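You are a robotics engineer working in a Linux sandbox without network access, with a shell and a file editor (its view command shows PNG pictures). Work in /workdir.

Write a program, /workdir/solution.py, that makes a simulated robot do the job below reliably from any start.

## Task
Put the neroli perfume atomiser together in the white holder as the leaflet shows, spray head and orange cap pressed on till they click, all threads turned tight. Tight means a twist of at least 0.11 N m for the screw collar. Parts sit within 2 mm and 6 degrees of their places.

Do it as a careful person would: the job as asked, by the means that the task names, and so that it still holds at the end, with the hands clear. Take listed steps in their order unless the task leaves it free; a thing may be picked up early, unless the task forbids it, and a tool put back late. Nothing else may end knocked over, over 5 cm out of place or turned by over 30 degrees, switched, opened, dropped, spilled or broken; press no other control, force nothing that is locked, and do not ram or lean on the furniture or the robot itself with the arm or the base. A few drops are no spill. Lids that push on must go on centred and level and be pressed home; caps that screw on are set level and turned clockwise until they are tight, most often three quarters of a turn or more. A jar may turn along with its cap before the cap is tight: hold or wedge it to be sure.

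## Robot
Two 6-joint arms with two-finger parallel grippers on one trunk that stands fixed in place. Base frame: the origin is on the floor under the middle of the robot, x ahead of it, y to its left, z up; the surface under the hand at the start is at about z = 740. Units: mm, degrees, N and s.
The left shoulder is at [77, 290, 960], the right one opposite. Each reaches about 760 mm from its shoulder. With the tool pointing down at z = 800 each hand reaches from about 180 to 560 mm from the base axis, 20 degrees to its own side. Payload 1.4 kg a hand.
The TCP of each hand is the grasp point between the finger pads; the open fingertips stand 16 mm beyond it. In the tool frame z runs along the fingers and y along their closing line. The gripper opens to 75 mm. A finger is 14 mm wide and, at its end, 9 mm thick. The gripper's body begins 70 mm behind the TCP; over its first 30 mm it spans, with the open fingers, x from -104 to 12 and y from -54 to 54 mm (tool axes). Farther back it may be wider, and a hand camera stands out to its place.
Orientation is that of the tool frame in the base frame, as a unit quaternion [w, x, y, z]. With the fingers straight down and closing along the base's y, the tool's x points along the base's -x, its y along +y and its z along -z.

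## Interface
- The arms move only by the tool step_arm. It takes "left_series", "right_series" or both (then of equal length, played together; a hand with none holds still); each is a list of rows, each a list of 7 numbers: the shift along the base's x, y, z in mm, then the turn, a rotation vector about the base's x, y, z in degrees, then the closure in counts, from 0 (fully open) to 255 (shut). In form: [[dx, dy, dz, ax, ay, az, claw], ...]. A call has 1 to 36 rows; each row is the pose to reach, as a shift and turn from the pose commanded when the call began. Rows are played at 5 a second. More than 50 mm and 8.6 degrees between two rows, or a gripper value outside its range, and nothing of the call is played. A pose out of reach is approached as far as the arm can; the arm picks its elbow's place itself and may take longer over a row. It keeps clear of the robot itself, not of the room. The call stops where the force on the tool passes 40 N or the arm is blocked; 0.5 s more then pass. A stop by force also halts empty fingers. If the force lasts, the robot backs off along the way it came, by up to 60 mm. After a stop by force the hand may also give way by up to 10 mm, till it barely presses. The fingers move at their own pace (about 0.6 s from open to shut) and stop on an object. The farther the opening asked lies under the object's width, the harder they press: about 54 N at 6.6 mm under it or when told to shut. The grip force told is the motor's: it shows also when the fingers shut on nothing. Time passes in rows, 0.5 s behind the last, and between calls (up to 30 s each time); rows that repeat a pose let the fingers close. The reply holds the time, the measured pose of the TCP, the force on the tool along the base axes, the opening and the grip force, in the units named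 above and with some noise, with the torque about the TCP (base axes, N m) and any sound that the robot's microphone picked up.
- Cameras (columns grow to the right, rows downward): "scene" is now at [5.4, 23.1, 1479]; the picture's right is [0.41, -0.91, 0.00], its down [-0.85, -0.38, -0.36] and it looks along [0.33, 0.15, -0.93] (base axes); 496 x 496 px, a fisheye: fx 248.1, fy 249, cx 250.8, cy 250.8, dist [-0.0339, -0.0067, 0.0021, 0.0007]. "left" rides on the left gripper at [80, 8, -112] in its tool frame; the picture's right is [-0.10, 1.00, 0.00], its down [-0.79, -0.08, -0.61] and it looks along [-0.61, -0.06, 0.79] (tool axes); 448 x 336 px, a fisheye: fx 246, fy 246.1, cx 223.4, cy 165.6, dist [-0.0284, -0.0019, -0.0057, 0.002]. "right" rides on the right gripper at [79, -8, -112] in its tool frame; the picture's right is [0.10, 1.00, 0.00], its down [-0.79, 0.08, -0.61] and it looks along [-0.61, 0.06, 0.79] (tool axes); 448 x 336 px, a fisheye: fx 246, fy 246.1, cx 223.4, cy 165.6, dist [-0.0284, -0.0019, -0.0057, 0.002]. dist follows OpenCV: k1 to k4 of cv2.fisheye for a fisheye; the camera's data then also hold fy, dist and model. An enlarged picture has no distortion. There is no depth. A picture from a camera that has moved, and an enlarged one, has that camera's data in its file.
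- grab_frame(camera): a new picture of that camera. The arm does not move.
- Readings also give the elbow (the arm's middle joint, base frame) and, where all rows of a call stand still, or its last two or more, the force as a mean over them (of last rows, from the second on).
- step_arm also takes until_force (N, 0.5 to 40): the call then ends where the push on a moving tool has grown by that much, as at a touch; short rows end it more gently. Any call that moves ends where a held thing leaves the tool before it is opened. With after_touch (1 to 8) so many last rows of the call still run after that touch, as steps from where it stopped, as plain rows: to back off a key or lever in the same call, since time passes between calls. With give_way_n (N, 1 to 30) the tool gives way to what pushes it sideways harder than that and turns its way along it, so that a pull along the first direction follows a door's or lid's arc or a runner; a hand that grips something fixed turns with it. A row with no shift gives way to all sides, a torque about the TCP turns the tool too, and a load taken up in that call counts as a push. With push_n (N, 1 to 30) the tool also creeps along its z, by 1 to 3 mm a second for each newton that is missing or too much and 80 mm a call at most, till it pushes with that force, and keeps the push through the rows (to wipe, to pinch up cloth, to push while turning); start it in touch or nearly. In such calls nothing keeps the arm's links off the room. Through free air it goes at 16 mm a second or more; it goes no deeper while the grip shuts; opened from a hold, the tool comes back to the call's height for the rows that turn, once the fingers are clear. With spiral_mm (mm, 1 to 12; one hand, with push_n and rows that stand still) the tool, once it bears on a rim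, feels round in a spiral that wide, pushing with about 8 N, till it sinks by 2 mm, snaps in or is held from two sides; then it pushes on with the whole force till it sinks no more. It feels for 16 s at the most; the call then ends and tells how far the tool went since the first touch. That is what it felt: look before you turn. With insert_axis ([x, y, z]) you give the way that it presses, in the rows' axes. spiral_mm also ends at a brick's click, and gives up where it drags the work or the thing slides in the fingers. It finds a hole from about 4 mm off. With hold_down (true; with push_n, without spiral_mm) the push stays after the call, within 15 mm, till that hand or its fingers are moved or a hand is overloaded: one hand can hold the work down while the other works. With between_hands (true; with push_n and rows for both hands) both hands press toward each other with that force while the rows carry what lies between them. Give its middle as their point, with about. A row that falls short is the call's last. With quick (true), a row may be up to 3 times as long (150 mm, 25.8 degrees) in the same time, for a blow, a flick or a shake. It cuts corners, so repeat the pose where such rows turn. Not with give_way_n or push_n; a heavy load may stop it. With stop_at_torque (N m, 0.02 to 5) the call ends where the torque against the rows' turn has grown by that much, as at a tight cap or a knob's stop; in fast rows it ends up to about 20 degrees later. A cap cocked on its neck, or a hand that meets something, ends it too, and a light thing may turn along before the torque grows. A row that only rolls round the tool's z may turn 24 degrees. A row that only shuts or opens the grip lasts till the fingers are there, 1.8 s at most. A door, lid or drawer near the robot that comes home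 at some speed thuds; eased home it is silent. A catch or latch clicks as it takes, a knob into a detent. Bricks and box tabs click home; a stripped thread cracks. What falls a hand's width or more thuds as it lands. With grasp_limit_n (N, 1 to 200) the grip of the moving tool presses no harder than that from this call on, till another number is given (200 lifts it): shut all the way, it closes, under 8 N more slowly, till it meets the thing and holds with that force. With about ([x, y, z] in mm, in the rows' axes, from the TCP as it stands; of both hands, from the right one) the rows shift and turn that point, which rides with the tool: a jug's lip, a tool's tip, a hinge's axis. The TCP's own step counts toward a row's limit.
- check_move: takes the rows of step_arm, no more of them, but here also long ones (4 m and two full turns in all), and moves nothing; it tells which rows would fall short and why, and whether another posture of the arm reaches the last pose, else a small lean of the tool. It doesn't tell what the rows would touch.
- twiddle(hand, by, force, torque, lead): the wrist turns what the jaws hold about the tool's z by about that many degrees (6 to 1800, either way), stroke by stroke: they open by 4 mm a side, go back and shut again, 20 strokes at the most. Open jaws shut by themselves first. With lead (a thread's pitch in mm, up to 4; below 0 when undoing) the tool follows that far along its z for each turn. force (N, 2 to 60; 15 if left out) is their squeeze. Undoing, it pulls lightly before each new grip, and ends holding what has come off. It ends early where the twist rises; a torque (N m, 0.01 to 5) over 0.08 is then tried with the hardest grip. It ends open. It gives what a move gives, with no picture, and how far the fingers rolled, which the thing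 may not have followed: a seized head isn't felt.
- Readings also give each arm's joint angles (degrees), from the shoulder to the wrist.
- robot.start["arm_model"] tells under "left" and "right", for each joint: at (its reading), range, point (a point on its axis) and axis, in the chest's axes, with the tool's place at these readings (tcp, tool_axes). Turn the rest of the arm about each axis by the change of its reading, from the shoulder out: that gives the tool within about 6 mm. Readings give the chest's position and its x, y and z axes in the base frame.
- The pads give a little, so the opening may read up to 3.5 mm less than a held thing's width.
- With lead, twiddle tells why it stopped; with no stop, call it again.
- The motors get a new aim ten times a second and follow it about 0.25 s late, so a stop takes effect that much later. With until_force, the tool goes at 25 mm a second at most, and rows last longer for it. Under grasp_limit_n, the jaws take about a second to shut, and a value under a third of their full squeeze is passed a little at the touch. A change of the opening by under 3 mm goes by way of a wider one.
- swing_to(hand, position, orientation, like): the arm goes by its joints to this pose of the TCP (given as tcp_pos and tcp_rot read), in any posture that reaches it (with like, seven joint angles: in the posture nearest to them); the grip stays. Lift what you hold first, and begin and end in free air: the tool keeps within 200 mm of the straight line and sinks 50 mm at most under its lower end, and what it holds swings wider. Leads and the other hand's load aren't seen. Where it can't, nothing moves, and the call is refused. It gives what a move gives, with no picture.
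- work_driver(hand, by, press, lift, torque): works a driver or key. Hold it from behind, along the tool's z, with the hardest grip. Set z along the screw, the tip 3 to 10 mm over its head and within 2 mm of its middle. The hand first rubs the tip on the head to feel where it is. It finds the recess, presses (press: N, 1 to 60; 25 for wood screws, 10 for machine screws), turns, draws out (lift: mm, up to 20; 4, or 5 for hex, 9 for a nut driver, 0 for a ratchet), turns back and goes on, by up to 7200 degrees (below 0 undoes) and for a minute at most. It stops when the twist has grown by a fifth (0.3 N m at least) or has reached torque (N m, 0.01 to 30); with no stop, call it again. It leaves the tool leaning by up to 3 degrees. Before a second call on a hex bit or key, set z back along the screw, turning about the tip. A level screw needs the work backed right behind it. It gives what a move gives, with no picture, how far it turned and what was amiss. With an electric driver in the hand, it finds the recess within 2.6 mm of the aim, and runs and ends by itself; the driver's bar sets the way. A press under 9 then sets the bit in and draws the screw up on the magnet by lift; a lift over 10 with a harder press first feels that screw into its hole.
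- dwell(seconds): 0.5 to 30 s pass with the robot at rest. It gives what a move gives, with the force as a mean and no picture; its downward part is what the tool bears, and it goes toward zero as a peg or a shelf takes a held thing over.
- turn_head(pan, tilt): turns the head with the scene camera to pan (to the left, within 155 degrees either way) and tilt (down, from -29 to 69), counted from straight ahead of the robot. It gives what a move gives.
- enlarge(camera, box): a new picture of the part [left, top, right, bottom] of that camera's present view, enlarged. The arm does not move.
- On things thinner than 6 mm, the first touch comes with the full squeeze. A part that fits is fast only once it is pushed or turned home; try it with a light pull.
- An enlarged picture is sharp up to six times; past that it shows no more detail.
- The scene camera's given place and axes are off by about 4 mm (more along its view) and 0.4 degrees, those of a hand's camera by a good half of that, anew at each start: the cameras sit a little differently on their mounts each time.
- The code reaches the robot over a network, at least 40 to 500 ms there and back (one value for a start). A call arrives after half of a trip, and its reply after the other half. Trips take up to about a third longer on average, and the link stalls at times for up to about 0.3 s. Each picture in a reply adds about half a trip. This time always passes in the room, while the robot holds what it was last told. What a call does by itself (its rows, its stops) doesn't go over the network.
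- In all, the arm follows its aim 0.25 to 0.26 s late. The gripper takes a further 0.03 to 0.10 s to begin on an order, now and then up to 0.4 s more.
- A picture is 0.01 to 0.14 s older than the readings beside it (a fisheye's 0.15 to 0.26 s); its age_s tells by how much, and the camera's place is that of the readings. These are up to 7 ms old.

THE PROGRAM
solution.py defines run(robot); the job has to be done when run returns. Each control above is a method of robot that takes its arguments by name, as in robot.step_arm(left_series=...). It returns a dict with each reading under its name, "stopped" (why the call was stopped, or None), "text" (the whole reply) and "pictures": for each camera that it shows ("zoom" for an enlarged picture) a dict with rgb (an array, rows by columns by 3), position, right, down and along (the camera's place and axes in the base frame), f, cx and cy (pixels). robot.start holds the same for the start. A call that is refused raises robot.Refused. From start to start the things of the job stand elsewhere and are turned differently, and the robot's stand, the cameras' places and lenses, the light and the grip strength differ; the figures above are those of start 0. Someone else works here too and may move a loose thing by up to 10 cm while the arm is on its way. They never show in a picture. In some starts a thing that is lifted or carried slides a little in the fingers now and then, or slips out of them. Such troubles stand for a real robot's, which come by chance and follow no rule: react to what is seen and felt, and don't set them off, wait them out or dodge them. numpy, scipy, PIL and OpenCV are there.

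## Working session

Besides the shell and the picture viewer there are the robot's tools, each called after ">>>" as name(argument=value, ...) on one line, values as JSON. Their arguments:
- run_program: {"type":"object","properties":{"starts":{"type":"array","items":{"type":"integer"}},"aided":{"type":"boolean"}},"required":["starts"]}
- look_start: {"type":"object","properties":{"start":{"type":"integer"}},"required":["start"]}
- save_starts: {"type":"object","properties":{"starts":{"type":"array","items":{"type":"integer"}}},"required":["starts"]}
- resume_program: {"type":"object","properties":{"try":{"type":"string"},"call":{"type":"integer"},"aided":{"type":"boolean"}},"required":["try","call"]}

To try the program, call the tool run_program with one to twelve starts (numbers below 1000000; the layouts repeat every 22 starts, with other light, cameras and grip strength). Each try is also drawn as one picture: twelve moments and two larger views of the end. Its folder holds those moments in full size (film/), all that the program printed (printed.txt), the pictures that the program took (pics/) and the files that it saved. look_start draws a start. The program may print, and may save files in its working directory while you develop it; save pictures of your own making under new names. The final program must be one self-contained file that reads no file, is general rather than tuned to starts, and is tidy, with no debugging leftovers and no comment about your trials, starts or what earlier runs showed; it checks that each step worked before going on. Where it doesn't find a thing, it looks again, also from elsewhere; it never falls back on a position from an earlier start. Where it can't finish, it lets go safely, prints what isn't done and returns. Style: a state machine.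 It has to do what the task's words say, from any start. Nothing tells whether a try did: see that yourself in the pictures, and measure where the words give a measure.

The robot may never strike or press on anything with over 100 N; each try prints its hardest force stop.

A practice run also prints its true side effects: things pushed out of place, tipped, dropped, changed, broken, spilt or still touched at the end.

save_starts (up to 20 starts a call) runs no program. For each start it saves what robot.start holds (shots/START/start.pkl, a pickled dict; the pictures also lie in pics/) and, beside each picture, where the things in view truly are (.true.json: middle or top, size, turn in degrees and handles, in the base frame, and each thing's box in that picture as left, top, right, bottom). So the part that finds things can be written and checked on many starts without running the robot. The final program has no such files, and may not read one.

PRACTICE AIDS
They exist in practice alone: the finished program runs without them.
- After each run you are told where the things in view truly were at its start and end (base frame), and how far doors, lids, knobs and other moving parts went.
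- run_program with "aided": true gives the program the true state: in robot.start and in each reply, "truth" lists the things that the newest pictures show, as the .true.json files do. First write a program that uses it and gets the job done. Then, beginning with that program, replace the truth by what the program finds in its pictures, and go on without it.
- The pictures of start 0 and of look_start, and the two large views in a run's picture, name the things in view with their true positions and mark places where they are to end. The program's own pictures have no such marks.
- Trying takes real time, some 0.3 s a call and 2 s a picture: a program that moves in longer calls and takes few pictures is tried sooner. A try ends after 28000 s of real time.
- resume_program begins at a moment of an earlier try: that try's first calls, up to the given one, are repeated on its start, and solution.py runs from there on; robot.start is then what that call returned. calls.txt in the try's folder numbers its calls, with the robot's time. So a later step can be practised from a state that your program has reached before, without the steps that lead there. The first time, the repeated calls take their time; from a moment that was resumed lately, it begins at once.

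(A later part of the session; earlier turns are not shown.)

>>> run_program(starts=[123,124,125,126,114,115,116,117,118,119], aided=true)

```text
start 123: the program ran to its end; ended at 1261 s after 666 calls; force stops 0; side effects: none; picture: runs/027_start123/film.png
truly, at the start (base frame, mm): neroli flask middle [323.0, -377.0, 780.0], turned 78.0 degrees; spray pump middle [572.0, -376.0, 797.0], turned -120.0 degrees; screw collar middle [483.0, -105.0, 748.0], turned 105.0 degrees; spray head middle [408.0, -234.0, 747.0], turned 54.0 degrees; perfume overcap middle [506.0, -499.0, 761.0], turned 157.0 degrees; pump holder middle [572.0, -376.0, 781.0], turned -120.0 degrees; red lipstick refill middle [659.0, -99.0, 779.0], turned -135.0 degrees
truly, at the end (base frame, mm): neroli flask middle [491.0, -315.0, 788.0], turned -135.0 degrees; spray pump middle [554.0, -495.0, 745.0], turned 175.0 degrees; screw collar middle [483.0, -105.0, 748.0], turned 105.0 degrees; spray head middle [408.0, -234.0, 747.0], turned 54.0 degrees; perfume overcap middle [506.0, -499.0, 761.0], turned 157.0 degrees; supply carton middle [269.0, -813.0, 785.0], turned -131.0 degrees
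DROP flask
55 carry the flask slipped in the fingers
244 set_down the flask slipped in the fingers
DROP pump
403 carry the pump slipped in the fingers
422 approach what was taken for the pump is something else
535 grasp the fingers met something beside the pump
569 approach the pump isn't where it was seen
605 grasp the fingers met something beside the pump
646 grasp the fingers met something beside the pump
666 plan no hand can take the pump where it is
Not done: still to be fitted are the pump, the collar, the spray head, the orange cap.

start 124: the program ran to its end; ended at 1430 s after 907 calls; force stops 0; side effects: none; picture: runs/027_start124/film.png
truly, at the start (base frame, mm): neroli flask middle [471.0, -157.0, 780.0], turned 43.0 degrees; spray pump middle [527.0, -194.0, 797.0], turned -131.0 degrees; screw collar middle [404.0, -412.0, 748.0], turned 46.0 degrees; spray head middle [496.0, -317.0, 747.0], turned 75.0 degrees; perfume overcap middle [551.0, -290.0, 761.0], turned 103.0 degrees; pump holder middle [527.0, -194.0, 781.0], turned -131.0 degrees; leaflet middle [667.0, -452.0, 873.0], turned -134.0 degrees
truly, at the end (base frame, mm): neroli flask middle [456.0, -279.0, 788.0], turned -137.0 degrees; spray pump middle [457.0, -279.0, 804.0], turned -121.0 degrees; screw collar middle [456.0, -279.0, 826.0], turned 70.0 degrees; spray head middle [456.0, -279.0, 849.0], turned -57.0 degrees; perfume overcap middle [551.0, -290.0, 761.0], turned 103.0 degrees; supply carton middle [233.0, -778.0, 785.0], turned -131.0 degrees
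DROP flask
54 carry the flask slipped in the fingers
325 grasp the pump slipped in the fingers
355 grasp the pump slipped in the fingers
DROP spray head
676 carry the spray head slipped in the fingers
753 set_down the spray head slipped in the fingers
Not done: still to be fitted are the orange cap.

start 125: the program ran to its end; ended at 962 s after 616 calls; force stops 0; side effects: none; picture: runs/027_start125/film.png
truly, at the start (base frame, mm): neroli flask middle [570.0, 7.0, 780.0], turned 35.0 degrees; spray pump middle [513.0, 84.0, 797.0], turned -98.0 degrees; screw collar middle [449.0, -155.0, 748.0], turned -73.0 degrees; spray head middle [546.0, -220.0, 747.0], turned 30.0 degrees; perfume overcap middle [605.0, -64.0, 761.0], turned -16.0 degrees; orange lipstick refill middle [436.0, 294.0, 779.0], turned -90.0 degrees; red lipstick refill middle [436.0, 246.0, 779.0], turned -90.0 degrees; purple lipstick refill middle [484.0, 294.0, 779.0], turned -90.0 degrees; refill holder middle [460.0, 270.0, 754.0], turned -90.0 degrees; black tester stand middle [470.0, 590.0, 753.0], turned -90.0 degrees; pink lipstick refill middle [484.0, 246.0, 779.0], turned -90.0 degrees; pump holder middle [513.0, 84.0, 781.0], turned -98.0 degrees; cream header sign middle [580.0, 240.0, 795.0], turned -90.0 degrees; slotted sign holder middle [580.0, 240.0, 749.0], turned -90.0 degrees
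truly, at the end (base frame, mm): neroli flask middle [470.0, -26.0, 788.0], turned -91.0 degrees; spray pump middle [469.0, -26.0, 804.0], turned -112.0 degrees; screw collar middle [470.0, -26.0, 826.0], turned -64.0 degrees; spray head middle [469.0, -26.0, 849.0], turned 54.0 degrees; perfume overcap middle [470.0, -26.0, 842.0], turned -17.0 degrees; orange lipstick refill middle [436.0, 294.0, 779.0], turned -90.0 degrees; red lipstick refill middle [436.0, 246.0, 779.0], turned -90.0 degrees; refill holder middle [460.0, 270.0, 754.0], turned -90.0 degrees; black tester stand middle [470.0, 590.0, 753.0], turned -90.0 degrees
DROP flask
52 carry the flask slipped in the fingers
86 shove the fingers met something beside the flask
DROP orange cap
542 carry the orange cap slipped in the fingers
Done: the atomiser is put together.

start 126: the program ran to its end; ended at 1188 s after 718 calls; force stops 0; side effects: none; picture: runs/027_start126/film.png
truly, at the start (base frame, mm): neroli flask middle [425.0, -421.0, 780.0], turned 61.0 degrees; spray pump middle [477.0, -225.0, 797.0], turned -148.0 degrees; screw collar middle [279.0, -409.0, 748.0], turned -52.0 degrees; spray head middle [459.0, -369.0, 747.0], turned 54.0 degrees; perfume overcap middle [411.0, -333.0, 761.0], turned -172.0 degrees; pump holder middle [477.0, -225.0, 781.0], turned -148.0 degrees; red lipstick refill middle [553.0, -64.0, 779.0], turned -135.0 degrees; orange lipstick refill middle [587.0, -30.0, 779.0], turned -135.0 degrees; pink lipstick refill middle [587.0, -98.0, 779.0], turned -135.0 degrees; refill holder middle [587.0, -64.0, 754.0], turned -135.0 degrees; purple lipstick refill middle [621.0, -64.0, 779.0], turned -135.0 degrees; cream header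 sign middle [651.0, -170.0, 795.0], turned -135.0 degrees
truly, at the end (base frame, mm): neroli flask middle [385.0, -279.0, 788.0], turned 44.0 degrees; screw collar middle [385.0, -279.0, 826.0], turned 8.0 degrees; spray head middle [386.0, -279.0, 849.0], turned -116.0 degrees; perfume overcap middle [385.0, -279.0, 842.0], turned -82.0 degrees; supply carton middle [163.0, -778.0, 785.0], turned -131.0 degrees
DROP flask
53 carry the flask slipped in the fingers
DROP spray head
453 carry the spray head slipped in the fingers
DROP orange cap
629 carry the orange cap slipped in the fingers
644 approach what was taken for the orange cap is something else
657 approach what was taken for the orange cap is something else
Done: the atomiser is put together.

start 114: the program ran to its end; ended at 932 s after 694 calls; force stops 0; side effects: none; picture: runs/027_start114/film.png
truly, at the start (base frame, mm): neroli flask middle [347.0, 127.0, 780.0], turned 113.0 degrees; spray pump middle [468.0, 112.0, 797.0], turned -112.0 degrees; screw collar middle [509.0, -144.0, 748.0], turned 84.0 degrees; spray head middle [551.0, 7.0, 747.0], turned -147.0 degrees; perfume overcap middle [529.0, -45.0, 761.0], turned -160.0 degrees; pump holder middle [468.0, 112.0, 781.0], turned -112.0 degrees; red lipstick refill middle [436.0, 246.0, 779.0], turned -90.0 degrees; orange lipstick refill middle [436.0, 294.0, 779.0], turned -90.0 degrees; pink lipstick refill middle [484.0, 246.0, 779.0], turned -90.0 degrees; refill holder middle [460.0, 270.0, 754.0], turned -90.0 degrees; purple lipstick refill middle [484.0, 294.0, 779.0], turned -90.0 degrees; cream header sign middle [580.0, 240.0, 795.0], turned -90.0 degrees; slotted sign holder middle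 [580.0, 240.0, 749.0], turned -90.0 degrees
truly, at the end (base frame, mm): neroli flask middle [469.0, -26.0, 788.0], turned -90.0 degrees; spray pump middle [469.0, -26.0, 804.0], turned -136.0 degrees; screw collar middle [469.0, -26.0, 826.0], turned 96.0 degrees; spray head middle [469.0, -26.0, 849.0], turned 20.0 degrees; perfume overcap middle [529.0, -45.0, 761.0], turned -160.0 degrees; orange lipstick refill middle [436.0, 294.0, 779.0], turned -90.0 degrees; purple lipstick refill middle [484.0, 294.0, 779.0], turned -90.0 degrees; refill holder middle [460.0, 270.0, 754.0], turned -90.0 degrees; black tester stand middle [470.0, 590.0, 753.0], turned -90.0 degrees
DROP flask
53 carry the flask slipped in the fingers
DROP spray head
493 carry the spray head slipped in the fingers
Not done: still to be fitted are the orange cap.

start 115: the program ran to its end; ended at 1540 s after 863 calls; force stops 0; side effects: none; picture: runs/027_start115/film.png
truly, at the start (base frame, mm): neroli flask middle [452.0, -321.0, 780.0], turned 135.0 degrees; spray pump middle [559.0, -286.0, 797.0], turned -159.0 degrees; screw collar middle [324.0, -201.0, 748.0], turned -146.0 degrees; spray head middle [497.0, -406.0, 747.0], turned -167.0 degrees; perfume overcap middle [422.0, -438.0, 761.0], turned 30.0 degrees; red lipstick refill middle [553.0, -64.0, 779.0], turned -135.0 degrees; pump holder middle [559.0, -286.0, 781.0], turned -159.0 degrees; orange lipstick refill middle [587.0, -30.0, 779.0], turned -135.0 degrees; pink lipstick refill middle [587.0, -98.0, 779.0], turned -135.0 degrees; refill holder middle [587.0, -64.0, 754.0], turned -135.0 degrees; purple lipstick refill middle [621.0, -64.0, 779.0], turned -135.0 degrees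; leaflet middle [645.0, -503.0, 873.0], turned -128.0 degrees; cream header sign middle [651.0, -170.0, 795.0], turned -135.0 degrees
truly, at the end (base frame, mm): neroli flask middle [385.0, -279.0, 788.0], turned 44.0 degrees; spray pump middle [385.0, -279.0, 804.0], turned -160.0 degrees; screw collar middle [385.0, -279.0, 826.0], turned -168.0 degrees; spray head middle [257.0, -711.0, 747.0], turned -57.0 degrees; perfume overcap middle [422.0, -438.0, 761.0], turned 30.0 degrees; supply carton middle [166.0, -807.0, 785.0], turned -141.0 degrees
DROP flask
58 carry the flask slipped in the fingers
90 approach the flask isn't where it was seen
515 approach what was taken for the spray head is something else
533 approach what was taken for the spray head is something else
600 approach what was taken for the spray head is something else
663 approach what was taken for the spray head is something else
709 approach what was taken for the spray head is something else
758 approach the right hand met something on its way
779 approach what was taken for the spray head is something else
801 approach what was taken for the spray head is something else
858 search 16 tries to search for the spray head failed
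Not done: still to be fitted are the spray head, the orange cap.

start 116: the program ran to its end; ended at 1492 s after 1007 calls; force stops 0; side effects: none; picture: runs/027_start116/film.png
truly, at the start (base frame, mm): neroli flask middle [454.0, -268.0, 780.0], turned -126.0 degrees; screw collar middle [417.0, -222.0, 748.0], turned -5.0 degrees; spray head middle [319.0, -222.0, 747.0], turned 121.0 degrees; perfume overcap middle [306.0, -455.0, 761.0], turned 60.0 degrees; pump holder middle [572.0, -272.0, 781.0], turned -146.0 degrees; leaflet middle [674.0, -496.0, 873.0], turned -133.0 degrees; red lipstick refill middle [624.0, -134.0, 779.0], turned -135.0 degrees; orange lipstick refill middle [658.0, -100.0, 779.0], turned -135.0 degrees
truly, at the end (base frame, mm): neroli flask middle [456.0, -350.0, 788.0], turned -136.0 degrees; screw collar middle [456.0, -350.0, 826.0], turned -29.0 degrees; spray head middle [455.0, -350.0, 849.0], turned -143.0 degrees; perfume overcap middle [456.0, -350.0, 842.0], turned 21.0 degrees
DROP flask
53 carry the flask slipped in the fingers
DROP spray head
480 carry the spray head slipped in the fingers
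DROP orange cap
565 carry the orange cap slipped in the fingers
580 approach what was taken for the orange cap is something else
596 approach what was taken for the orange cap is something else
784 approach what was taken for the orange cap is something else
799 approach what was taken for the orange cap is something else
814 approach what was taken for the orange cap is something else
Done: the atomiser is put together.

start 117: the program ran to its end; ended at 1232 s after 714 calls; force stops 0; side effects: none; picture: runs/027_start117/film.png
truly, at the start (base frame, mm): neroli flask middle [505.0, -353.0, 780.0], turned 6.0 degrees; screw collar middle [391.0, -218.0, 748.0], turned 80.0 degrees; spray head middle [294.0, -433.0, 747.0], turned 177.0 degrees; perfume overcap middle [387.0, -543.0, 761.0], turned -9.0 degrees; red lipstick refill middle [588.0, -99.0, 779.0], turned -135.0 degrees; pump holder middle [547.0, -223.0, 781.0], turned -142.0 degrees; orange lipstick refill middle [622.0, -65.0, 779.0], turned -135.0 degrees; leaflet middle [683.0, -514.0, 873.0], turned -125.0 degrees; pink lipstick refill middle [622.0, -133.0, 779.0], turned -135.0 degrees; refill holder middle [622.0, -99.0, 754.0], turned -135.0 degrees; purple lipstick refill middle [656.0, -99.0, 779.0], turned -135.0 degrees; supply carton middle [198.0, -813.0, 785.0], turned -131.0 degrees
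truly, at the end (base frame, mm): neroli flask middle [421.0, -315.0, 788.0], turned -136.0 degrees; spray pump middle [420.0, -314.0, 804.0], turned -141.0 degrees; screw collar middle [421.0, -315.0, 826.0], turned 153.0 degrees; spray head middle [294.0, -433.0, 747.0], turned 177.0 degrees; perfume overcap middle [387.0, -543.0, 761.0], turned -9.0 degrees; supply carton middle [198.0, -813.0, 785.0], turned -131.0 degrees
DROP flask
52 carry the flask slipped in the fingers
189 grasp the fingers met something beside the flask
388 grasp the fingers didn't close on the pump
490 approach the collar isn't where it was seen
DROP collar
563 carry the collar slipped in the fingers
Not done: still to be fitted are the spray head, the orange cap.

start 118: the program ran to its end; ended at 1197 s after 724 calls; force stops 0; side effects: none; picture: runs/027_start118/film.png
truly, at the start (base frame, mm): neroli flask middle [419.0, -185.0, 780.0], turned -133.0 degrees; spray pump middle [551.0, -310.0, 797.0], turned -144.0 degrees; screw collar middle [451.0, -433.0, 748.0], turned 5.0 degrees; spray head middle [392.0, -476.0, 747.0], turned 166.0 degrees; perfume overcap middle [371.0, -286.0, 761.0], turned -78.0 degrees; pump holder middle [551.0, -310.0, 781.0], turned -144.0 degrees; red lipstick refill middle [588.0, -99.0, 779.0], turned -135.0 degrees; leaflet middle [664.0, -452.0, 873.0], turned -139.0 degrees; orange lipstick refill middle [622.0, -65.0, 779.0], turned -135.0 degrees; pink lipstick refill middle [622.0, -133.0, 779.0], turned -135.0 degrees; refill holder middle [622.0, -99.0, 754.0], turned -135.0 degrees; purple lipstick refill middle [656.0, -99.0, 779.0], turned -135.0 degrees; cream header sign middle [686.0, -205.0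, 795.0], turned -135.0 degrees
truly, at the end (base frame, mm): neroli flask middle [421.0, -314.0, 788.0], turned -134.0 degrees; spray pump middle [343.0, -102.0, 745.0], turned 11.0 degrees; screw collar middle [451.0, -433.0, 748.0], turned 5.0 degrees; spray head middle [392.0, -476.0, 747.0], turned 166.0 degrees; perfume overcap middle [371.0, -286.0, 761.0], turned -78.0 degrees; supply carton middle [198.0, -813.0, 785.0], turned -131.0 degrees
DROP flask
53 carry the flask slipped in the fingers
DROP pump
258 carry the pump slipped in the fingers
291 grasp the fingers didn't close on the pump
325 grasp the fingers didn't close on the pump
404 approach the pump isn't where it was seen
432 approach the pump isn't where it was seen
495 grasp the pump isn't on the work
570 grasp the pump isn't on the work
599 approach what was taken for the pump is something else
623 approach the pump isn't where it was seen
701 approach the pump isn't where it was seen
720 plan no hand can take the pump where it is
Not done: still to be fitted are the pump, the collar, the spray head, the orange cap.

start 119: the program ran to its end; ended at 1849 s after 979 calls; force stops 0; side effects: none; picture: runs/027_start119/film.png
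truly, at the start (base frame, mm): neroli flask middle [567.0, -279.0, 780.0], turned -76.0 degrees; screw collar middle [500.0, -425.0, 748.0], turned 45.0 degrees; spray head middle [332.0, -253.0, 747.0], turned -12.0 degrees; perfume overcap middle [416.0, -237.0, 761.0], turned 103.0 degrees; pump holder middle [507.0, -187.0, 781.0], turned -132.0 degrees; red lipstick refill middle [588.0, -99.0, 779.0], turned -135.0 degrees; orange lipstick refill middle [622.0, -65.0, 779.0], turned -135.0 degrees; pink lipstick refill middle [622.0, -133.0, 779.0], turned -135.0 degrees; refill holder middle [622.0, -99.0, 754.0], turned -135.0 degrees; purple lipstick refill middle [656.0, -99.0, 779.0], turned -135.0 degrees
truly, at the end (base frame, mm): neroli flask middle [421.0, -315.0, 788.0], turned 44.0 degrees; spray pump middle [421.0, -315.0, 804.0], turned -137.0 degrees; screw collar middle [421.0, -315.0, 826.0], turned 112.0 degrees; spray head middle [421.0, -315.0, 849.0], turned -48.0 degrees; perfume overcap middle [416.0, -237.0, 761.0], turned 103.0 degrees; supply carton middle [198.0, -813.0, 785.0], turned -131.0 degrees
DROP flask
61 carry the flask slipped in the fingers
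363 approach the collar isn't where it was seen
DROP spray head
739 carry the spray head slipped in the fingers
909 carry the spray head slipped in the fingers
Not done: still to be fitted are the orange cap.
```

```bash
cd /workdir; tools/py tools/nar.py 027_start115 470 870 | cut -c1-220 | head -120
```

```text
verify@470 | placed collar 51
survey@472 | 482 loc (([624.5 -228.1 747.6]) -131 85) 0.34 ([257 -711 747] -57 0)
.... search@486..... | 500 loc (([624.4 -228.1 747.6]) -131 85) 0.31 ([257 -711 747] -57 0)
.. | 503 loc (([375.1 -321.4 747]) -180 180) 0.33 ([257 -711 747] -57 0)
. search@504. | 509 loc (([266.1 -697.2 747.3]) 92 93) 0.74 ([257 -711 747] -57 0)
... | 512 likeliest of 4 in 1 views (([266  -697.1 747.4]) 92 93)
plan@512 | forced shove (4.1 'right' Shove(yaw=210 15 way=120 aside=0 length=22))
approach@512. | TROUBLE what was taken for the spray head is something else
regain@515 survey@518. | 528 loc (([583.7 -761.9 747.6]) -137 85) 0.50 ([257 -711 747] -57 0)
   529 loc (([343.8 -291.7 747]) 180 180) 0.36 ([257 -711 747] -57 0)
. | 530 likeliest of 4 in 1 views (([570.6 -747.8 747.5]) -138 86)
plan@530 | plan (172.3 'right' G(90 51 hold=0) 51.6 51 ([380. -140])) tilt 85.9
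   shove None 148.2
approach@530. | TROUBLE what was taken for the spray head is something else
regain@533 survey@536 | 545 loc (([582  -760.1 747.6]) -136 85) 0.56 ([257 -711 747] -57 0)
. search@546 inspect@546 verify@547 | placed spray head None
survey@550 | 559 loc (([623.4 -227.8 747.8]) -131 83) 0.32 ([257 -711 747] -57 0)
.. | 562 loc (([375  -321.3 747]) -180 180) 0.37 ([257 -711 747] -57 0)
. search@563 | 567 loc (([613.7 -172.6 747.1]) -137 89) 0.32 ([257 -711 747] -57 0)
. | 569 loc (([682  -103.6 747.2]) -138 88) 0.38 ([257 -711 747] -57 0)
.. | 576 loc (([624.5 -227.8 747.7]) -131 84) 0.37 ([257 -711 747] -57 0)
.... search@580... | 587 loc (([689.9 -104.9 747.1]) -136 90) 0.39 ([257 -711 747] -57 0)
... | 595 loc (([535.1 -65.9 747]) -92 90) 0.45 ([257 -711 747] -57 0)
.. | 597 likeliest of 3 in 1 views (([535.4 -65.9 747]) -92 90)
plan@597 | plan (154.6 'right' G(180 51 hold=0) 98.2 -24 ([340. -180])) tilt 90.1
   shove None 140
approach@597. | TROUBLE what was taken for the spray head is something else
regain@600 survey@603 | 613 loc (([625.1 -228  747.5]) -133 86) 0.33 ([257 -711 747] -57 0)
   614 loc (([343.8 -292  747]) 180 180) 0.34 ([257 -711 747] -57 0)
. | 616 loc (([700.8 -101.6 747.1]) -93 89) 0.36 ([257 -711 747] -57 0)
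   617 loc (([375.2 -321.2 747]) -180 180) 0.39 ([257 -711 747] -57 0)
search@617 | 622 loc (([342.4 -300.1 747.1]) -23 90) 0.32 ([257 -711 747] -57 0)
. | 624 loc (([382.6 -330.4 747.3]) 132 87) 0.33 ([257 -711 747] -57 0)
.. | 631 loc (([622.4 -227.2 747.8]) -127 83) 0.32 ([257 -711 747] -57 0)
.. | 634 loc (([374.7 -321.8 747]) -180 180) 0.34 ([257 -711 747] -57 0)
. search@635 inspect@635 verify@636 | placed spray head None
survey@639 | 648 loc (([624.1 -228  747.6]) -133 84) 0.32 ([257 -711 747] -57 0)
.. | 651 loc (([371.4 -326.4 747]) 0 0) 0.30 ([257 -711 747] -57 0)
. search@652 | 657 loc (([628.1 -201.5 747]) 0 0) 0.38 ([257 -711 747] -57 0)
. | 659 loc (([529.3 -75.1 747.7]) -19 84) 0.44 ([257 -711 747] -57 0)
.. | 661 likeliest of 2 in 2 views (([525.8 -85.7 747.8]) -18 83)
plan@661 | plan (48.1 'right' G(90 51 hold=0) 51.6 51 ([380. -140])) tilt 83.1
   shove (46.2 'right' Shove(yaw=420 40 way=150 aside=4 length=48)) 40.6
approach@661. | TROUBLE what was taken for the spray head is something else
regain@663 survey@666 | 676 loc (([623.8 -227.7 747.9]) -131 82) 0.33 ([257 -711 747] -57 0)
.... search@680.. | 687 loc (([622  -208.2 747.2]) -40 88) 0.36 ([257 -711 747] -57 0)
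   688 loc (([529.9 -74.4 747.6]) -18 96) 0.36 ([257 -711 747] -57 0)
..... | 698 loc (([537.1 -66.1 747]) -92 90) 0.35 ([257 -711 747] -57 0)
search@698.. | 705 loc (([690.6 -102.3 747.2]) -143 88) 0.41 ([257 -711 747] -57 0)
.. | 707 likeliest of 4 in 1 views (([695.1 -99.4 747]) -86 90)
plan@707 | plan (173.3 'right' G(90 51 hold=0) 51.6 51 ([380. -140])) tilt 90.1
   shove None 147.1
approach@707 | 709 loc (([693.8 -103.2 747.3]) -133 92) 0.30 ([257 -711 747] -57 0)
   TROUBLE what was taken for the spray head is something else
regain@709 survey@712 | 722 loc (([624.9 -228  747.6]) -133 85) 0.33 ([257 -711 747] -57 0)
.. | 725 loc (([343.9 -291.6 747]) 180 180) 0.32 ([257 -711 747] -57 0)
. search@726 inspect@726 verify@727 | placed spray head None
survey@730 | 739 loc (([624.4 -228.1 747.6]) -131 85) 0.31 ([257 -711 747] -57 0)
   740 loc (([343.7 -291.8 747]) 180 180) 0.39 ([257 -711 747] -57 0)
. | 742 loc (([371.6 -326.5 747]) 0 0) 0.31 ([257 -711 747] -57 0)
. search@743 | 747 loc (([630.2 -221.3 747]) -94 90) 0.32 ([257 -711 747] -57 0)
. | 749 loc (([268.5 -708.2 747]) 0 0) 0.74 ([257 -711 747] -57 0)
.. | 751 likeliest of 6 in 1 views (([268.5 -708.2 747]) 0 0)
plan@751 | plan (2.2 'right' G(264 15 hold=0) 0 15 None) tilt 0.00
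approach@751 | 755 loc (([268.2 -720.8 747]) 0 0) 0.67 ([257 -711 747] -57 0)
   755 likeliest of 3 in 2 views (([268.2 -720.8 747]) 0 0)
   TROUBLE the right hand met something on its way
regain@758 survey@762.. | 773 loc (([585.7 -764  747.5]) -136 85) 0.55 ([257 -711 747] -57 0)
.. | 775 likeliest of 4 in 1 views (([585.6 -764  747.6]) -136 85)
plan@775 | plan (177.3 'right' G(90 51 hold=0) 8.7 51 ([420. -60])) tilt 84.5
   shove None 169.7
approach@776. | TROUBLE what was taken for the spray head is something else
regain@779 survey@782 | 791 loc (([585.8 -764.2 747.6]) -136 85) 0.48 ([257 -711 747] -57 0)
. search@792. | 797 loc (([285.7 -833.4 747]) -37 90) 0.42 ([257 -711 747] -57 0)
.. | 799 likeliest of 5 in 1 views (([275.2 -847  747.1]) -38 89)
plan@799 | plan (29.6 'right' G(0 40 hold=0) 76.6 34 ([300. -180])) tilt 89.4
approach@799. | TROUBLE what was taken for the spray head is something else
regain@801 survey@804 | 813 loc (([584.1 -743.6 747]) -180 180) 0.49 ([257 -711 747] -57 0)
search@813.. search@823 inspect@823 verify@824 | placed spray head None
survey@827 | 836 loc (([625.1 -228  747.5]) -133 86) 0.34 ([257 -711 747] -57 0)
   837 loc (([343.6 -291.7 747]) -180 180) 0.33 ([257 -711 747] -57 0)
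. | 839 loc (([374.9 -321.6 747]) 180 180) 0.37 ([257 -711 747] -57 0)
   840 loc (([704.7 -102  747]) 171 90) 0.39 ([257 -711 747] -57 0)
search@840........ | 857 loc (([374.9 -321.3 747]) -180 180) 0.37 ([257 -711 747] -57 0)
   858 loc (([535.3 -65.9 747]) -92 90) 0.39 ([257 -711 747] -57 0)
search@858 | TROUBLE 16 tries to search for the spray head failed
 give_up@858 finish@861 report@863
```

```bash
cd /workdir; tools/py tools/nar.py 027_start118 250 730 | cut -c1-220 | head -150
```

```text
carry@252 | DROP pump [503.1 -281.6 962.4] 0.70
   TROUBLE the pump slipped in the fingers
regain@258 survey@261. | 273 loc (([439.1 -197.3 758]) -39 103) 0.66 ([441 -194 745] 72 84)
   273 likeliest of 5 in 1 views (([437.3 -194.2 752.2]) -43 85)
plan@273 | plan (31.2 'left' G(0 51 hold=0) -105 34 ([340. -100])) tilt 84.5
   shove (4.5 'right' Shove(yaw=90 0 way=0 aside=0 length=22)) 1.9
approach@277 | 279 loc (([429.7 -178.6 749.9]) -43 88) 0.73 ([441 -194 745] 72 84)
   279 likeliest of 2 in 2 views (([432.2 -180.8 751.7]) -42 85)
grasp@285 | TROUBLE the fingers didn't close on the pump
regain@291 survey@299 | 304 loc (([440.8 -195.8 752.6]) -43 84) 0.85 ([445 -196 745] 72 84)
   304 likeliest of 1 in 1 views (([440.9 -195.8 752.5]) -43 84)
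plan@311 | plan (51.4 'right' G(0 51 hold=0) 120 34 ([500. -140])) tilt 84.1
   shove (4.5 'right' Shove(yaw=90 0 way=0 aside=0 length=22)) 1.9
approach@312 | 314 loc (([436.5 -190  752.1]) -43 85) 0.92 ([445 -196 745] 72 84)
   314 likeliest of 3 in 2 views (([433.4 -187.3 753.2]) -43 83)
grasp@320 | TROUBLE the fingers didn't close on the pump
regain@325 survey@332 | 336 loc (([438.2 -194  755.8]) -44 80) 0.76 ([445 -196 745] 73 84)
   336 likeliest of 5 in 1 views (([441.3 -195.7 752.2]) -43 84)
plan@343 | plan (37.4 'left' G(0 51 hold=0) -105 34 ([340. -100])) tilt 84.5
   shove (5.3 'right' Shove(yaw=435 0 way=165 aside=0 length=22)) 2.1
approach@344 | 347 loc (([433.1 -183.7 750.1]) -43 87) 0.72 ([445 -196 745] 73 84)
   347 likeliest of 2 in 2 views (([434.2 -184.7 751.9]) -43 85)
grasp@353 set_down@361 | set down (746.8 778.2) 100.2
survey@382 | 388 loc (([338.3 -103.1 751]) -102 86) 0.70 ([343 -102 745] 11 84)
   388 likeliest of 1 in 1 views (([338.5 -103.1 750.8]) -102 86)
plan@395 | plan (15.9 'right' G(180 51 hold=0) 260 -35.3 None) tilt 86.3
approach@396 | 399 loc (([332.3 -123.9 753.8]) -103 82) 0.53 ([343 -102 745] 11 84)
   399 likeliest of 2 in 2 views (([332.4 -124.5 753.9]) -103 82)
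   TROUBLE the pump isn't where it was seen
regain@404 survey@410. | 423 loc (([338.3 -102.9 750.5]) -101 87) 0.69 ([343 -102 745] 11 84)
   423 likeliest of 2 in 2 views (([338.3 -103.1 750.8]) -102 86)
plan@423 | plan (21.9 'right' G(180 51 hold=0) 260 -35.3 None) tilt 86.3
approach@424 | 427 loc (([331.7 -122.3 753.4]) -102 83) 0.51 ([343 -102 745] 11 84)
   427 likeliest of 2 in 2 views (([331.7 -124.6 754.1]) -103 82)
   TROUBLE the pump isn't where it was seen
regain@432 survey@438. | 451 loc (([338.1 -103  751]) -102 86) 0.69 ([343 -102 745] 11 84)
search@451.. | 459 loc (([337  -115.3 753.1]) -104 83) 0.70 ([343 -102 745] 11 84)
.... | 468 loc (([338.3 -102.9 750.6]) -101 87) 0.69 ([343 -102 745] 11 84)
search@468. | 474 loc (([701  -107  757.9]) 31 103) 0.45 ([343 -102 745] 11 84)
. | 476 loc (([701.5 -107.1 757.8]) 30 103) 0.43 ([343 -102 745] 11 84)
   477 loc (([564.1 -399.6 751.4]) 52 85) 0.46 ([343 -102 745] 11 84)
. | 483 loc (([338.3 -103.1 750.9]) -102 86) 0.73 ([343 -102 745] 11 84)
search@483 inspect@483 verify@484 | placed pump 57.4
plan@486 | plan (1.7 'right' G(348 15 hold=0) 393.3 15 None) tilt 0.00
approach@486 grasp@490 | TROUBLE the pump isn't on the work
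regain@495 survey@499. | 511 loc (([338  -103  751.2]) -102 86) 0.70 ([343 -102 745] 11 84)
search@511. | 517 loc (([334.6 -109.4 752.8]) -103 84) 0.58 ([343 -102 745] 11 84)
. | 519 loc (([686.2 -135.9 752.2]) -139 84) 0.35 ([343 -102 745] 11 84)
   520 loc (([531.6 -86.7 766.6]) 18 116) 0.43 ([343 -102 745] 11 84)
. | 526 loc (([338.2 -103.1 751.5]) -102 85) 0.66 ([343 -102 745] 11 84)
search@526. | 531 loc (([701.3 -108.7 758]) 30 103) 0.40 ([343 -102 745] 11 84)
. | 533 loc (([566.7 -403.7 748.1]) 52 90) 0.46 ([343 -102 745] 11 84)
   534 loc (([651.2 -86.4 749.1]) 9 89) 0.42 ([343 -102 745] 11 84)
. | 540 loc (([338.3 -103.1 751.1]) -102 86) 0.73 ([343 -102 745] 11 84)
search@540. | 545 loc (([337.8 -123.3 754.2]) -104 82) 0.64 ([343 -102 745] 11 84)
.. | 548 loc (([715.3 -16.4 766.3]) 8 116) 0.32 ([343 -102 745] 11 84)
   549 loc (([718.7 -17.4 766.2]) 15 115) 0.32 ([343 -102 745] 11 84)
. | 555 loc (([338.1 -103  751.1]) -102 86) 0.69 ([343 -102 745] 11 84)
search@555 inspect@555 verify@556 | placed pump 58.3
plan@558 | plan (1.7 'right' G(276 15 hold=0) 321.3 15 None) tilt 0.00
approach@558 grasp@562 | TROUBLE the pump isn't on the work
regain@570 survey@574. | 586 loc (([338.2 -103  750.7]) -101 86) 0.68 ([343 -102 745] 11 84)
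search@586.. | 594 loc (([341.4 -116.2 754]) -101 82) 0.48 ([343 -102 745] 11 84)
.. | 597 loc (([755.2 -177.3 751.4]) 32 85) 0.59 ([343 -102 745] 11 84)
   597 likeliest of 5 in 1 views (([340.8 -115.9 754.4]) -103 82)
plan@597 | plan (26.2 'right' G(180 51 hold=0) 92 -30.6 None) tilt 81.6
approach@597 | 599 loc (([335.6 -121.1 752.2]) -106 84) 0.33 ([343 -102 745] 11 84)
   TROUBLE what was taken for the pump is something else
regain@599 survey@602. | 615 loc (([338.2 -103  751]) -102 86) 0.69 ([343 -102 745] 11 84)
   615 likeliest of 2 in 2 views (([338.2 -103.1 751]) -102 86)
plan@615 | plan (27.7 'right' G(180 51 hold=0) 260 -35 None) tilt 86
approach@615 | 618 loc (([332.3 -122.7 753.8]) -103 82) 0.59 ([343 -102 745] 11 84)
   618 likeliest of 3 in 3 views (([332.2 -123  753.9]) -103 82)
   TROUBLE the pump isn't where it was seen
regain@623 survey@629. | 642 loc (([338.1 -103  750.9]) -102 86) 0.68 ([343 -102 745] 11 84)
search@642. | 649 loc (([337  -116.3 753.7]) -104 82) 0.70 ([343 -102 745] 11 84)
   650 loc (([571.3 -103.8 768.1]) 67 119) 0.31 ([343 -102 745] 11 84)
.... | 659 loc (([338.1 -103  750.9]) -102 86) 0.70 ([343 -102 745] 11 84)
search@659. | 665 loc (([700.3 -106.9 756.2]) 30 101) 0.39 ([343 -102 745] 11 84)
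. | 667 loc (([700.4 -106.9 758]) 30 103) 0.42 ([343 -102 745] 11 84)
   668 loc (([565.8 -75.6 753.3]) 50 83) 0.34 ([343 -102 745] 11 84)
   669 loc (([562.7 -397.8 752.4]) 54 84) 0.47 ([343 -102 745] 11 84)
. | 675 loc (([338.2 -103.1 751.1]) -102 86) 0.73 ([343 -102 745] 11 84)
search@675 inspect@675 verify@676 | placed pump None
survey@679. | 692 loc (([338  -103  751.3]) -102 86) 0.72 ([343 -102 745] 11 84)
search@692. | 697 loc (([521.4 -617.5 754.9]) -153 81) 0.47 ([343 -102 745] 11 84)
   697 likeliest of 6 in 1 views (([530.5 -608.4 756.2]) -153 79)
plan@697 | plan (30.5 'right' G(180 51 hold=0) 92 -28.1 None) tilt 79.1
   shove None 142
approach@697 | 700 loc (([479.2 -598.9 754]) -67 82) 0.50 ([343 -102 745] 11 84)
   700 likeliest of 7 in 1 views (([485.5 -604.4 753.6]) -64 83)
   TROUBLE the pump isn't where it was seen
regain@701 survey@704. search@715 | 719 loc (([548.3 -695.7 751.4]) -139 86) 0.43 ([343 -102 745] 11 84)
   720 loc (([503  -575.9 751.2]) -139 86) 0.39 ([343 -102 745] 11 84)
   720 likeliest of 6 in 1 views (([548.7 -696.2 750.6]) -139 87)
plan@720 | plan (262.6 'right' G(180 51 hold=0) 260 -35.6 None) tilt 86.6
   shove (296 'right' Shove(yaw=150 40 way=60 aside=-4 length=22)) 247.1
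   TROUBLE no hand can take the pump where it is
 give_up@720 finish@723 report@724
```

```bash
cd /workdir; cat src/e_survey.py; grep -n "corners()" src/*.py | cut -c1-170
```

```text
# ---------------------------------------------------------------- finding things on the table

CELL = 2.0
GRID = np.dstack(np.meshgrid(np.arange(140, 900, CELL), np.arange(-820, 820, CELL), indexing="ij"))
UNDER_PLATE = (GRID[..., 0] < PLATE_FRONT) & (np.abs(GRID[..., 1]) < PLATE_HALF_WIDTH)


def cell_of(points):
    cells = np.round((np.asarray(points)[..., :2] - GRID[0, 0]) / CELL).astype(int)
    return np.clip(cells, 0, np.array(GRID.shape[:2]) - 1)


def disc(radius):
    size = 2 * int(round(radius)) + 1
    return cv2.getStructuringElement(cv2.MORPH_ELLIPSE, (size, size))


def wood_pixels(red, yellow):
    """The pixels of the commonest tint; warm tints count more than those of grey and white things."""
    weights = np.exp(5 * np.minimum(red + yellow, 0.8))
    counts, steps, _ = np.histogram2d(red.ravel(), yellow.ravel(), 60, [(-0.3, 0.9)] * 2, weights=weights.ravel())
    row, column = np.unravel_index(cv2.GaussianBlur(counts, (0, 0), 3).argmax(), counts.shape)
    distance = np.hypot(red - steps[row], yellow - steps[column])
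    return distance < distance.min() + 0.15


@functools.lru_cache(maxsize=6)
def colour_classes(picture):
    """Masks of the colours that matter, judged against the wood of the table in the same picture."""
    logs = np.log(picture.smooth + 4)
    red, yellow, light = logs[..., 0] - logs[..., 1], logs[..., 1] - logs[..., 2], logs.mean(axis=2)
    woody = wood_pixels(red, yellow)
    red, yellow = red - np.median(red[woody]), yellow - np.median(yellow[woody])
    wood = (red + yellow > -0.28) & (red < 0.1) & (yellow < 0.2) & (light > np.median(light[woody]) - 0.9)
    weight = (wood & (red < 0.07) & (light > np.median(light[woody]) - 0.45)).astype(np.float32) + 0.02 * woody + 1e-5
    light = light - cv2.blur(light * weight, (151, 151)) / cv2.blur(weight, (151, 151))
    neutral = (red + yellow < -0.3) & (red > -0.3)
    return {"wood": wood & (light > -0.75),
            HOLDER: neutral & (light > -0.1),
            PUMP: neutral & (light > 0),
            STAND: neutral & (light < 0),
            FLASK: (red > 0.08) & (red < 0.42) & (yellow > -0.25) & (yellow < 0.15) & (light > -1.0),
            COLLAR: (yellow > 0.2) & (yellow > 1.6 * red),
            HEAD: (light < -0.8) & (red < 0.15),
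            CAP: (red > 0.27) & (yellow > 0.08) & (yellow < 0.6)}


def silhouette(picture, points):
    """The mask that these base-frame points enclose in the picture."""
    mask = np.zeros((picture.height, picture.width), np.uint8)
    pixels = np.clip(picture.pixels_of(points), -4000, 4000)
    return cv2.fillConvexPoly(mask, cv2.convexHull(pixels.round().astype(np.int32)), 1)


def nearness(spots, around):
    """How likely a part is to lie there, when it is expected somewhere round a point."""
    return np.clip((620 - np.linalg.norm(spots - around[:2], axis=-1)) / 320, 0, 1)


class Survey:
    """Wide pictures of the table, laid onto a grid of it."""

    # For each thing: the height of its colour's middle, the radius it fills, and the ring around that is free of it.
    BLOBS = {HOLDER: (27, 34, 60, 76), STAND: (42, 30, 66, 80), FLASK: (42, 18, 42, 56), PUMP: (7, 6, 20, 28),
             COLLAR: (9, 12, 22, 30), HEAD: (7, 6, 13, 19), CAP: (22, 14, 32, 42)}

    def __init__(self, pictures, classes=None):
        self.pictures, self.laid = pictures, {}
        self.classes = classes or [colour_classes(picture) for picture in pictures]

    def without(self, known, hands):
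        """The survey with the known things and the arms taken for bare wood; what has a colour of its own stays on the holder."""
        blocks = [(thing, carry(place, block)) for thing, place in known.items() for block in blocks_of(thing)]
        blocks += [(hand, block) for hand in hands for block in arm_blocks(hand.side, hand.reading)]
        classes = [{colour: mask.copy() for colour, mask in masks.items()} for masks in self.classes]
        for (picture, masks), (owner, points) in itertools.product(zip(self.pictures, classes), blocks):
            covered = cv2.dilate(silhouette(picture, points), disc(4)) > 0
            for colour in ("wood", PUMP, STAND) if owner is HOLDER else masks:
                masks[colour][covered] = colour == "wood"
        return Survey(self.pictures, classes)

    def lay(self, masks, z):
        """Mean of the pictures' masks on the level z, and where any picture shows that level."""
        total, seen = np.zeros((2, *GRID.shape[:2]), np.float32)
        for picture, mask in zip(self.pictures, masks):
            corners = GRID[[0, -1, -1, 0], [0, 0, -1, -1]].mean(axis=0) + 100 * np.array([(0, 0), (1, 0), (1, 1), (0, 1)])
            rays = carry(inverse(picture.pose), np.c_[corners, np.full(4, z)])
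            lens = np.array([[picture.focal[0], 0, picture.centre[0]], [0, picture.focal[1], picture.centre[1]], Z])
            warp = lens @ np.linalg.lstsq(np.c_[((corners - GRID[0, 0]) / CELL)[:, ::-1], np.ones(4)], rays, rcond=None)[0].T
            both = cv2.warpPerspective(np.dstack([mask, np.ones_like(mask)]).astype(np.float32), warp, GRID.shape[1::-1],
                                       flags=cv2.INTER_LINEAR | cv2.WARP_INVERSE_MAP)
            total, seen = total + both[..., 0], seen + both[..., 1]
        return total / np.maximum(seen, 1e-3), seen > 0.5

    def share(self, colour, z, inner, outer):
        """How much of the ring between two radii around each cell has this colour."""
        ring = disc(outer / CELL).astype(np.float32)
        if inner:
            hole = disc(inner / CELL)
            ring -= np.pad(hole, (len(ring) - len(hole)) // 2)
        if (colour, z) not in self.laid:
            self.laid[colour, z] = self.lay([masks[colour] for masks in self.classes], z)[0]
        return cv2.filter2D(self.laid[colour, z], -1, ring / ring.sum())

    def blob(self, thing, fallen):
        """The level at which the thing's colour is looked for, and its three radii."""
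        height, *radii = self.BLOBS[thing]
        return TABLE_Z + (min(height, thing.half_size[1] + 5) if fallen else height), *radii

    def lookalikes(self, part):
        """A map, from 0 to 1, of where something has the colour of this part."""
        z, radius, _, _ = self.blob(part, True)
        return np.clip(4 * self.share(part, z, 0, radius + 6), 0, 1)

    def candidates(self, thing, around=None, fallen=False, lookalikes=0, count=5):
        """Places where the colours suit the thing, the likeliest first, each with a weight.

        The weight is low far from the point that the thing is expected round, and where it has lookalikes.
        """
        z, radius, inner, outer = self.blob(thing, fallen)
        weight = np.min([np.linalg.norm(GRID - arm_base(side)[:2], axis=2) for side in SIDES], axis=0) < 790
        weight = weight * ~UNDER_PLATE * (1 - 0.6 * lookalikes) * (1 if around is None else nearness(GRID, around))
        score = self.share(thing, z, 0, radius) * np.clip(1 - 1.7 * self.share(thing, z, inner, outer), 0, 1)
        score *= np.clip(5 * self.share("wood", z, inner, outer + 15), 0, 1) * weight
        score = cv2.GaussianBlur(score, (0, 0), max(radius / 4 / CELL, 0.7))
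        peaks = np.argwhere((score == maximum_filter(score, int(2 * inner / CELL))) & (score > 0.05))
        peaks = peaks[np.argsort(-score[peaks[:, 0], peaks[:, 1]])[:count]]
        return [(np.r_[GRID[row, column], z], weight[row, column]) for row, column in peaks]

    def heights(self):
        """A map of how high things may stand, by how much of the wood they hide."""
        masks = [cv2.morphologyEx((~classes["wood"]).astype(np.uint8), cv2.MORPH_CLOSE, disc(2)) for classes in self.classes]
        masks = [cv2.morphologyEx(mask, cv2.MORPH_OPEN, disc(3)) for mask in masks]
        heights = np.full(GRID.shape[:2], TABLE_Z, np.float32)
        standing = np.ones(GRID.shape[:2], bool)
        for z in TABLE_Z + np.arange(0, 170, 6):
            standing &= self.lay(masks, z)[0] > 0.5
            heights[standing] = z + 6
        heights[standing] = TABLE_Z + 300
        wood = cv2.morphologyEx((self.share("wood", TABLE_Z, 0, 20) > 0.9).astype(np.uint8), cv2.MORPH_OPEN, disc(8))
        table = cv2.fillConvexPoly(np.zeros_like(wood), cv2.convexHull(cv2.findNonZero(wood)), 1)
        heights[(table == 0) & (np.linalg.norm(GRID, axis=2) < 550)] = TABLE_Z
        heights[UNDER_PLATE] = PLATE_TOP
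        return heights

    def bare_spots(self):
        """Spots of the table with nothing but wood round them."""
        return GRID[::20, ::20][self.share("wood", TABLE_Z, 0, 45)[::20, ::20] > 0.97]


def blocks_of(thing):
    """Convex blocks that hold the thing, as their corners."""
    def block(x, y, low, high):
        return np.array([(u, v, z) for u in (-x, x) for v in (-y, y) for z in (low, high)])
    extra = {HOLDER: [block(64, 11, -27.4, -21)], STAND: [block(32, 32, 0, 5.5), block(32, 16, 0, 82)]}
    return extra.get(thing, []) + ([] if thing is STAND else [thing.corners()])


def doubt_of(place, *sigmas):
    """The covariance, in a thing's own axes, of shifts along and turns about the base's axes."""
    back = np.kron(np.eye(2), place[:3, :3].T)
    return back @ variances(*sigmas) @ back.T


def upright_turns(thing):
    return [turn(Z * yaw) for yaw in (np.arange(0, thing.period, 5) if thing.period else [0])]


def fallen_turns(part, tilts=(90,)):
    """The ways in which a part can lie on its side, with its axis tilted so far."""
    yaws, rolls = range(0, 360, 10), (0, 90) if part.period else (0,)
    return [turn(Z * yaw) @ turn(Y * tilt) @ turn(Z * roll) for tilt, yaw, roll in itertools.product(tilts, yaws, rolls)]


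def opposite(part, place):
    """The part at rest in the same place, with its ends changed round."""
    if lies(place) and part in (PUMP, COLLAR):
        return about(carry(place, part.middle), turn(Z * 180)) @ place
    return place @ about(part.middle, turn(Y * 180))


def on_ray(picture, thing, rotation, point, level):
    """The thing at rest on that level, turned like this, with its middle seen at this point."""
    eye, height = picture.pose[:3, 3], carry(thing.resting(rotation, point, level), thing.middle)[2]
    return thing.resting(rotation, eye + (point - eye) * (height - eye[2]) / (point[2] - eye[2]), level)


def outlines(picture, thing, place):
    """The masks of the thing and of the thing grown by some millimetres; of the pump, only its head."""
    corners = thing.corners()
    if thing is PUMP:
        corners[:, 2] = np.maximum(corners[:, 2], 0)
    return [silhouette(picture, carry(place, corners + grow * np.sign(corners - corners.mean(axis=0)))) > 0 for grow in (0, 8)]


def colour_share(picture, thing, place):
    """How well the thing's colour fills its outline and, unless that colour is common, keeps within it."""
    colours, (outline, nearby) = colour_classes(picture)[thing], outlines(picture, thing, place)
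    if thing is PUMP and lies(place):
        colours = colours | colour_classes(picture)[STAND]
    if thing in (PUMP, STAND):
        return min(1.0, (colours & outline).sum() / max((0.25 if thing is PUMP else 0.65) * outline.sum(), 1))
    return (colours & outline).sum() / max((colours & nearby).sum(), 0.15 * outline.sum(), 1)


def table_share(picture, thing, place, known):
    """How sure the wood or the known things round its outline make it that the thing is on the table, and no drawing."""
    outline, nearby = outlines(picture, thing, place)
    ground = colour_classes(picture)["wood"].copy()
    for other, at in known.items():
        for block in blocks_of(other):
            ground |= silhouette(picture, carry(at, block)) > 0
    return min(1.0, 3 * (ground & nearby & ~outline).sum() / max((nearby & ~outline).sum(), 1))


def can_rest(thing, place, known):
    """Whether the thing is borne by the table or the holder at this place, and is clear of the known things."""
    middle = carry(place, thing.middle)
    core = (middle + carry(place, thing.corners())) / 2
    for other, at in known.items():
        if {thing, other} != {PUMP, STAND} and other.shape.hides(carry(inverse(at), middle), carry(inverse(at), core), 0).any():
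            return False
    return thing.levels(place)[0] < TABLE_Z + 20 or (np.abs(carry(inverse(known[HOLDER]), middle)[:2]) < (50, 42)).all()


# A pose in the base frame, how sure it is that the thing is there, and how much the edges speak for just this pose.
Sighting = collections.namedtuple("Sighting", "place worth evidence")


def locate(picture, thing, guesses, known, window, count=8):
    """Sightings of the thing near these poses at rest."""
    to_camera, eye = inverse(picture.pose), picture.pose[:3, 3]
    blockers = [(other.shape, to_camera @ place, 1.0) for other, place in known.items()]
    for frame in search_shape(picture, thing.shape, [to_camera @ guess for guess in guesses], window, blockers, count):
        guess = min(guesses, key=lambda other: np.abs((to_camera @ other - frame)[:3, :3]).sum())
        lean = 6 if lies(guess) else 0.4
        prior = near(to_camera @ guess, doubt_of(guess, 30, 30, 8, lean, lean, 15))
        length = np.ptp(thing.span) * picture.focal[0] / np.linalg.norm(frame[:3, 3])
        reaches = [reach for reach in (14, 9, 6) if lies(guess) and reach < length / 16] + [4, 3, 2, 2]
        fit = fit_shape([picture], thing.shape, frame, prior, blockers, reaches)
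        place = picture.pose @ fit.frame
        worth = fit.support * colour_share(picture, thing, place) * table_share(picture, thing, place, known)
        if stands(guess):
            place = upright(place[:3, 3], heading(place[:3, 0]))
        ray, afloat = unit(place[:3, 3] - eye), thing.levels(place)[0] - thing.levels(guess)[0]
        place = pose(-afloat * ray / ray[2]) @ place
        if (stands(guess) or abs(afloat) < 16) and can_rest(thing, place, known):
            yield Sighting(place, worth, (fit.support - 0.45) * fit.count)


def locate_part(picture, part, middle, known, fallen):
    """Sightings of the part whose middle is seen near this point, the surest first.

    A fallen part may also lie on the holder or lean against something. The pump can stand only in its stand.
    """
    if part is PUMP and STAND in known and np.linalg.norm(middle[:2] - known[STAND][:2, 3]) < 6:
        sightings = locate(picture, PUMP, [raised(known[STAND], PUMP.foot)], known, 2)
        return sorted(sightings, key=lambda sighting: -sighting.worth)
    ways = [] if part is PUMP else [(upright_turns(part), TABLE_Z, 1.0)]
    if fallen:
        ways.append((fallen_turns(part, (LYING_TILT.get(part, 90),)), TABLE_Z, 1.0))
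        ways += [([turn(Y * 180)], TABLE_Z, 1.0)] * (part in (COLLAR, HEAD, CAP))
        ways += [(fallen_turns(part, (62, 76, 104, 118)), TABLE_Z, 0.75)] * (part in (FLASK, PUMP, CAP))
        if np.linalg.norm(middle[:2] - known[HOLDER][:2, 3]) < 80:
            ways.append((fallen_turns(part), known[HOLDER][2, 3], 0.75))
    window = {PUMP: 44, STAND: 25, FLASK: 22 + 12 * fallen}.get(part, 12)
    sightings = []
    for rotations, level, weight in ways:
        if all(sighting.worth < weight - 0.1 for sighting in sightings) or weight == 1:
            guesses = [on_ray(picture, part, rotation, middle, level) for rotation in rotations]
            sightings += [sighting._replace(worth=sighting.worth * (1 + weight) / 2)
                          for sighting in locate(picture, part, guesses, known, window)]
    return sorted(sightings, key=lambda sighting: -sighting.worth)


def likeliest(part, places, views, known):
    """Of these poses and their opposites, the one that the views bear out best, as the last view shows it.

    A view is a picture and a pose that tells where it shows the part.
    """
    distinct = []
    for place in places + [opposite(part, place) for place in places]:
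        if not any(np.abs(np.abs(place[2, 0]) - np.abs(other[2, 0])) * bool(part.period) < 0.5
                   and angle_between(place[:3, 2], other[:3, 2]) < 12 for other in distinct):
            distinct.append(place)
    best, most = places[0], -np.inf
    for place in distinct:
        level = known[HOLDER][2, 3] if part.levels(place)[0] > TABLE_Z + 14 else TABLE_Z
        total = 3.0 * stands(place) - 8.0 * (lies(place) and abs(tilt_of(place) - LYING_TILT.get(part, 90)) > 10)
        for picture, seen in views:
            guess = on_ray(picture, part, place[:3, :3], carry(seen, part.middle), level)
            sighting = max(locate(picture, part, [guess], known, 12, 3), key=lambda found: found.evidence, default=None)
            total += sighting.evidence if sighting else -10
        if sighting and total > most:
            best, most = sighting.place, total
    return best


class Lookout:
    """The camera in the robot's head."""

    def __init__(self, robot):
        self.robot, self.lens = robot, Picture(robot.start["pictures"]["scene"])

    def face(self, point):
        tilt = np.degrees(np.arctan2(1485 - point[2], np.hypot(*point[:2]) - 25))
        self.robot.turn_head(pan=float(heading(point)), tilt=float(min(tilt, 68)))

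    def picture(self, offset, half):
        middle = np.clip(self.lens.centre + offset, half, self.lens.width - half)
        box = [int(value) for value in (*(middle - half), *(middle + half))]
        picture = Picture(self.robot.enlarge(camera="scene", box=box)["pictures"]["zoom"])
        self.lens.pose = picture.pose
        return picture

    def close_up(self, point, _radius):
        return self.picture(self.lens.pixels_of(point) - self.lens.centre, 42)

    def find_holder(self):
        pictures = []
        for pan in (-40, 40, 0):
            self.robot.turn_head(pan=pan, tilt=56)
            pictures.append(self.picture(0, 85))
        best = Sighting(None, 0.55, 0)
        for middle, _ in Survey(pictures).candidates(HOLDER, count=6):
            self.face(middle)
            guesses = [HOLDER.resting(rotation, middle) for rotation in upright_turns(HOLDER)]
            best = max([best, *locate(self.picture(0, 42), HOLDER, guesses, {}, 16)], key=lambda sighting: sighting.worth)
            if best.worth > 0.7:
                break
        return best.place

    def overview(self):
        return Survey([self.picture(np.array([right, down]), 62) for right in (-58, 58) for down in (-58, 58)])
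src/d_parts.py:31:        heights = carry(place, self.corners())[:, 2]
src/e_survey.py:156:    return extra.get(thing, []) + ([] if thing is STAND else [thing.corners()])
src/e_survey.py:190:    corners = thing.corners()
src/e_survey.py:219:    core = (middle + carry(place, thing.corners())) / 2
src/f_hand.py:278:        picture = picture or self.picture(carry(frame, thing.corners()), window)
src/f_hand.py:302:            picture = picture or self.picture(carry(frame, self.held.corners()), 6 * scale)
src/g_plan.py:43:    ahead = (fingers[fingers[:, 2] < high + 2] @ way).max() + ((middle - carry(place, part.corners())) @ way).max() + 3
src/g_plan.py:175:        seen = carry(place, part.corners() * (0.9, 0.9, 0) + Z * (part.span[1] / 3 if stands(place) else part.holds[0]))
src/g_plan.py:199:        rim = carry(self.holder, HOLDER.corners()[4:] + 2 * Z)
src/g_plan.py:281:        middle, corners = carry(place, part.middle), carry(place, part.corners())
src/g_plan.py:315:        rim = carry(self.holder, HOLDER.corners()[4:] + 2 * Z)
src/h_job.py:184:        points = carry(hand.grip, part.corners())
src/h_job.py:186:            points = np.r_[points, carry(inverse(hand.tool) @ self.places[PUMP], PUMP.corners() * (1, 1, 0) + 5 * Z)]
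src/h_job.py:250:        outline = carry(place, part.corners() * (1, 1, 0) + Z * part.span[1] / 2)
```

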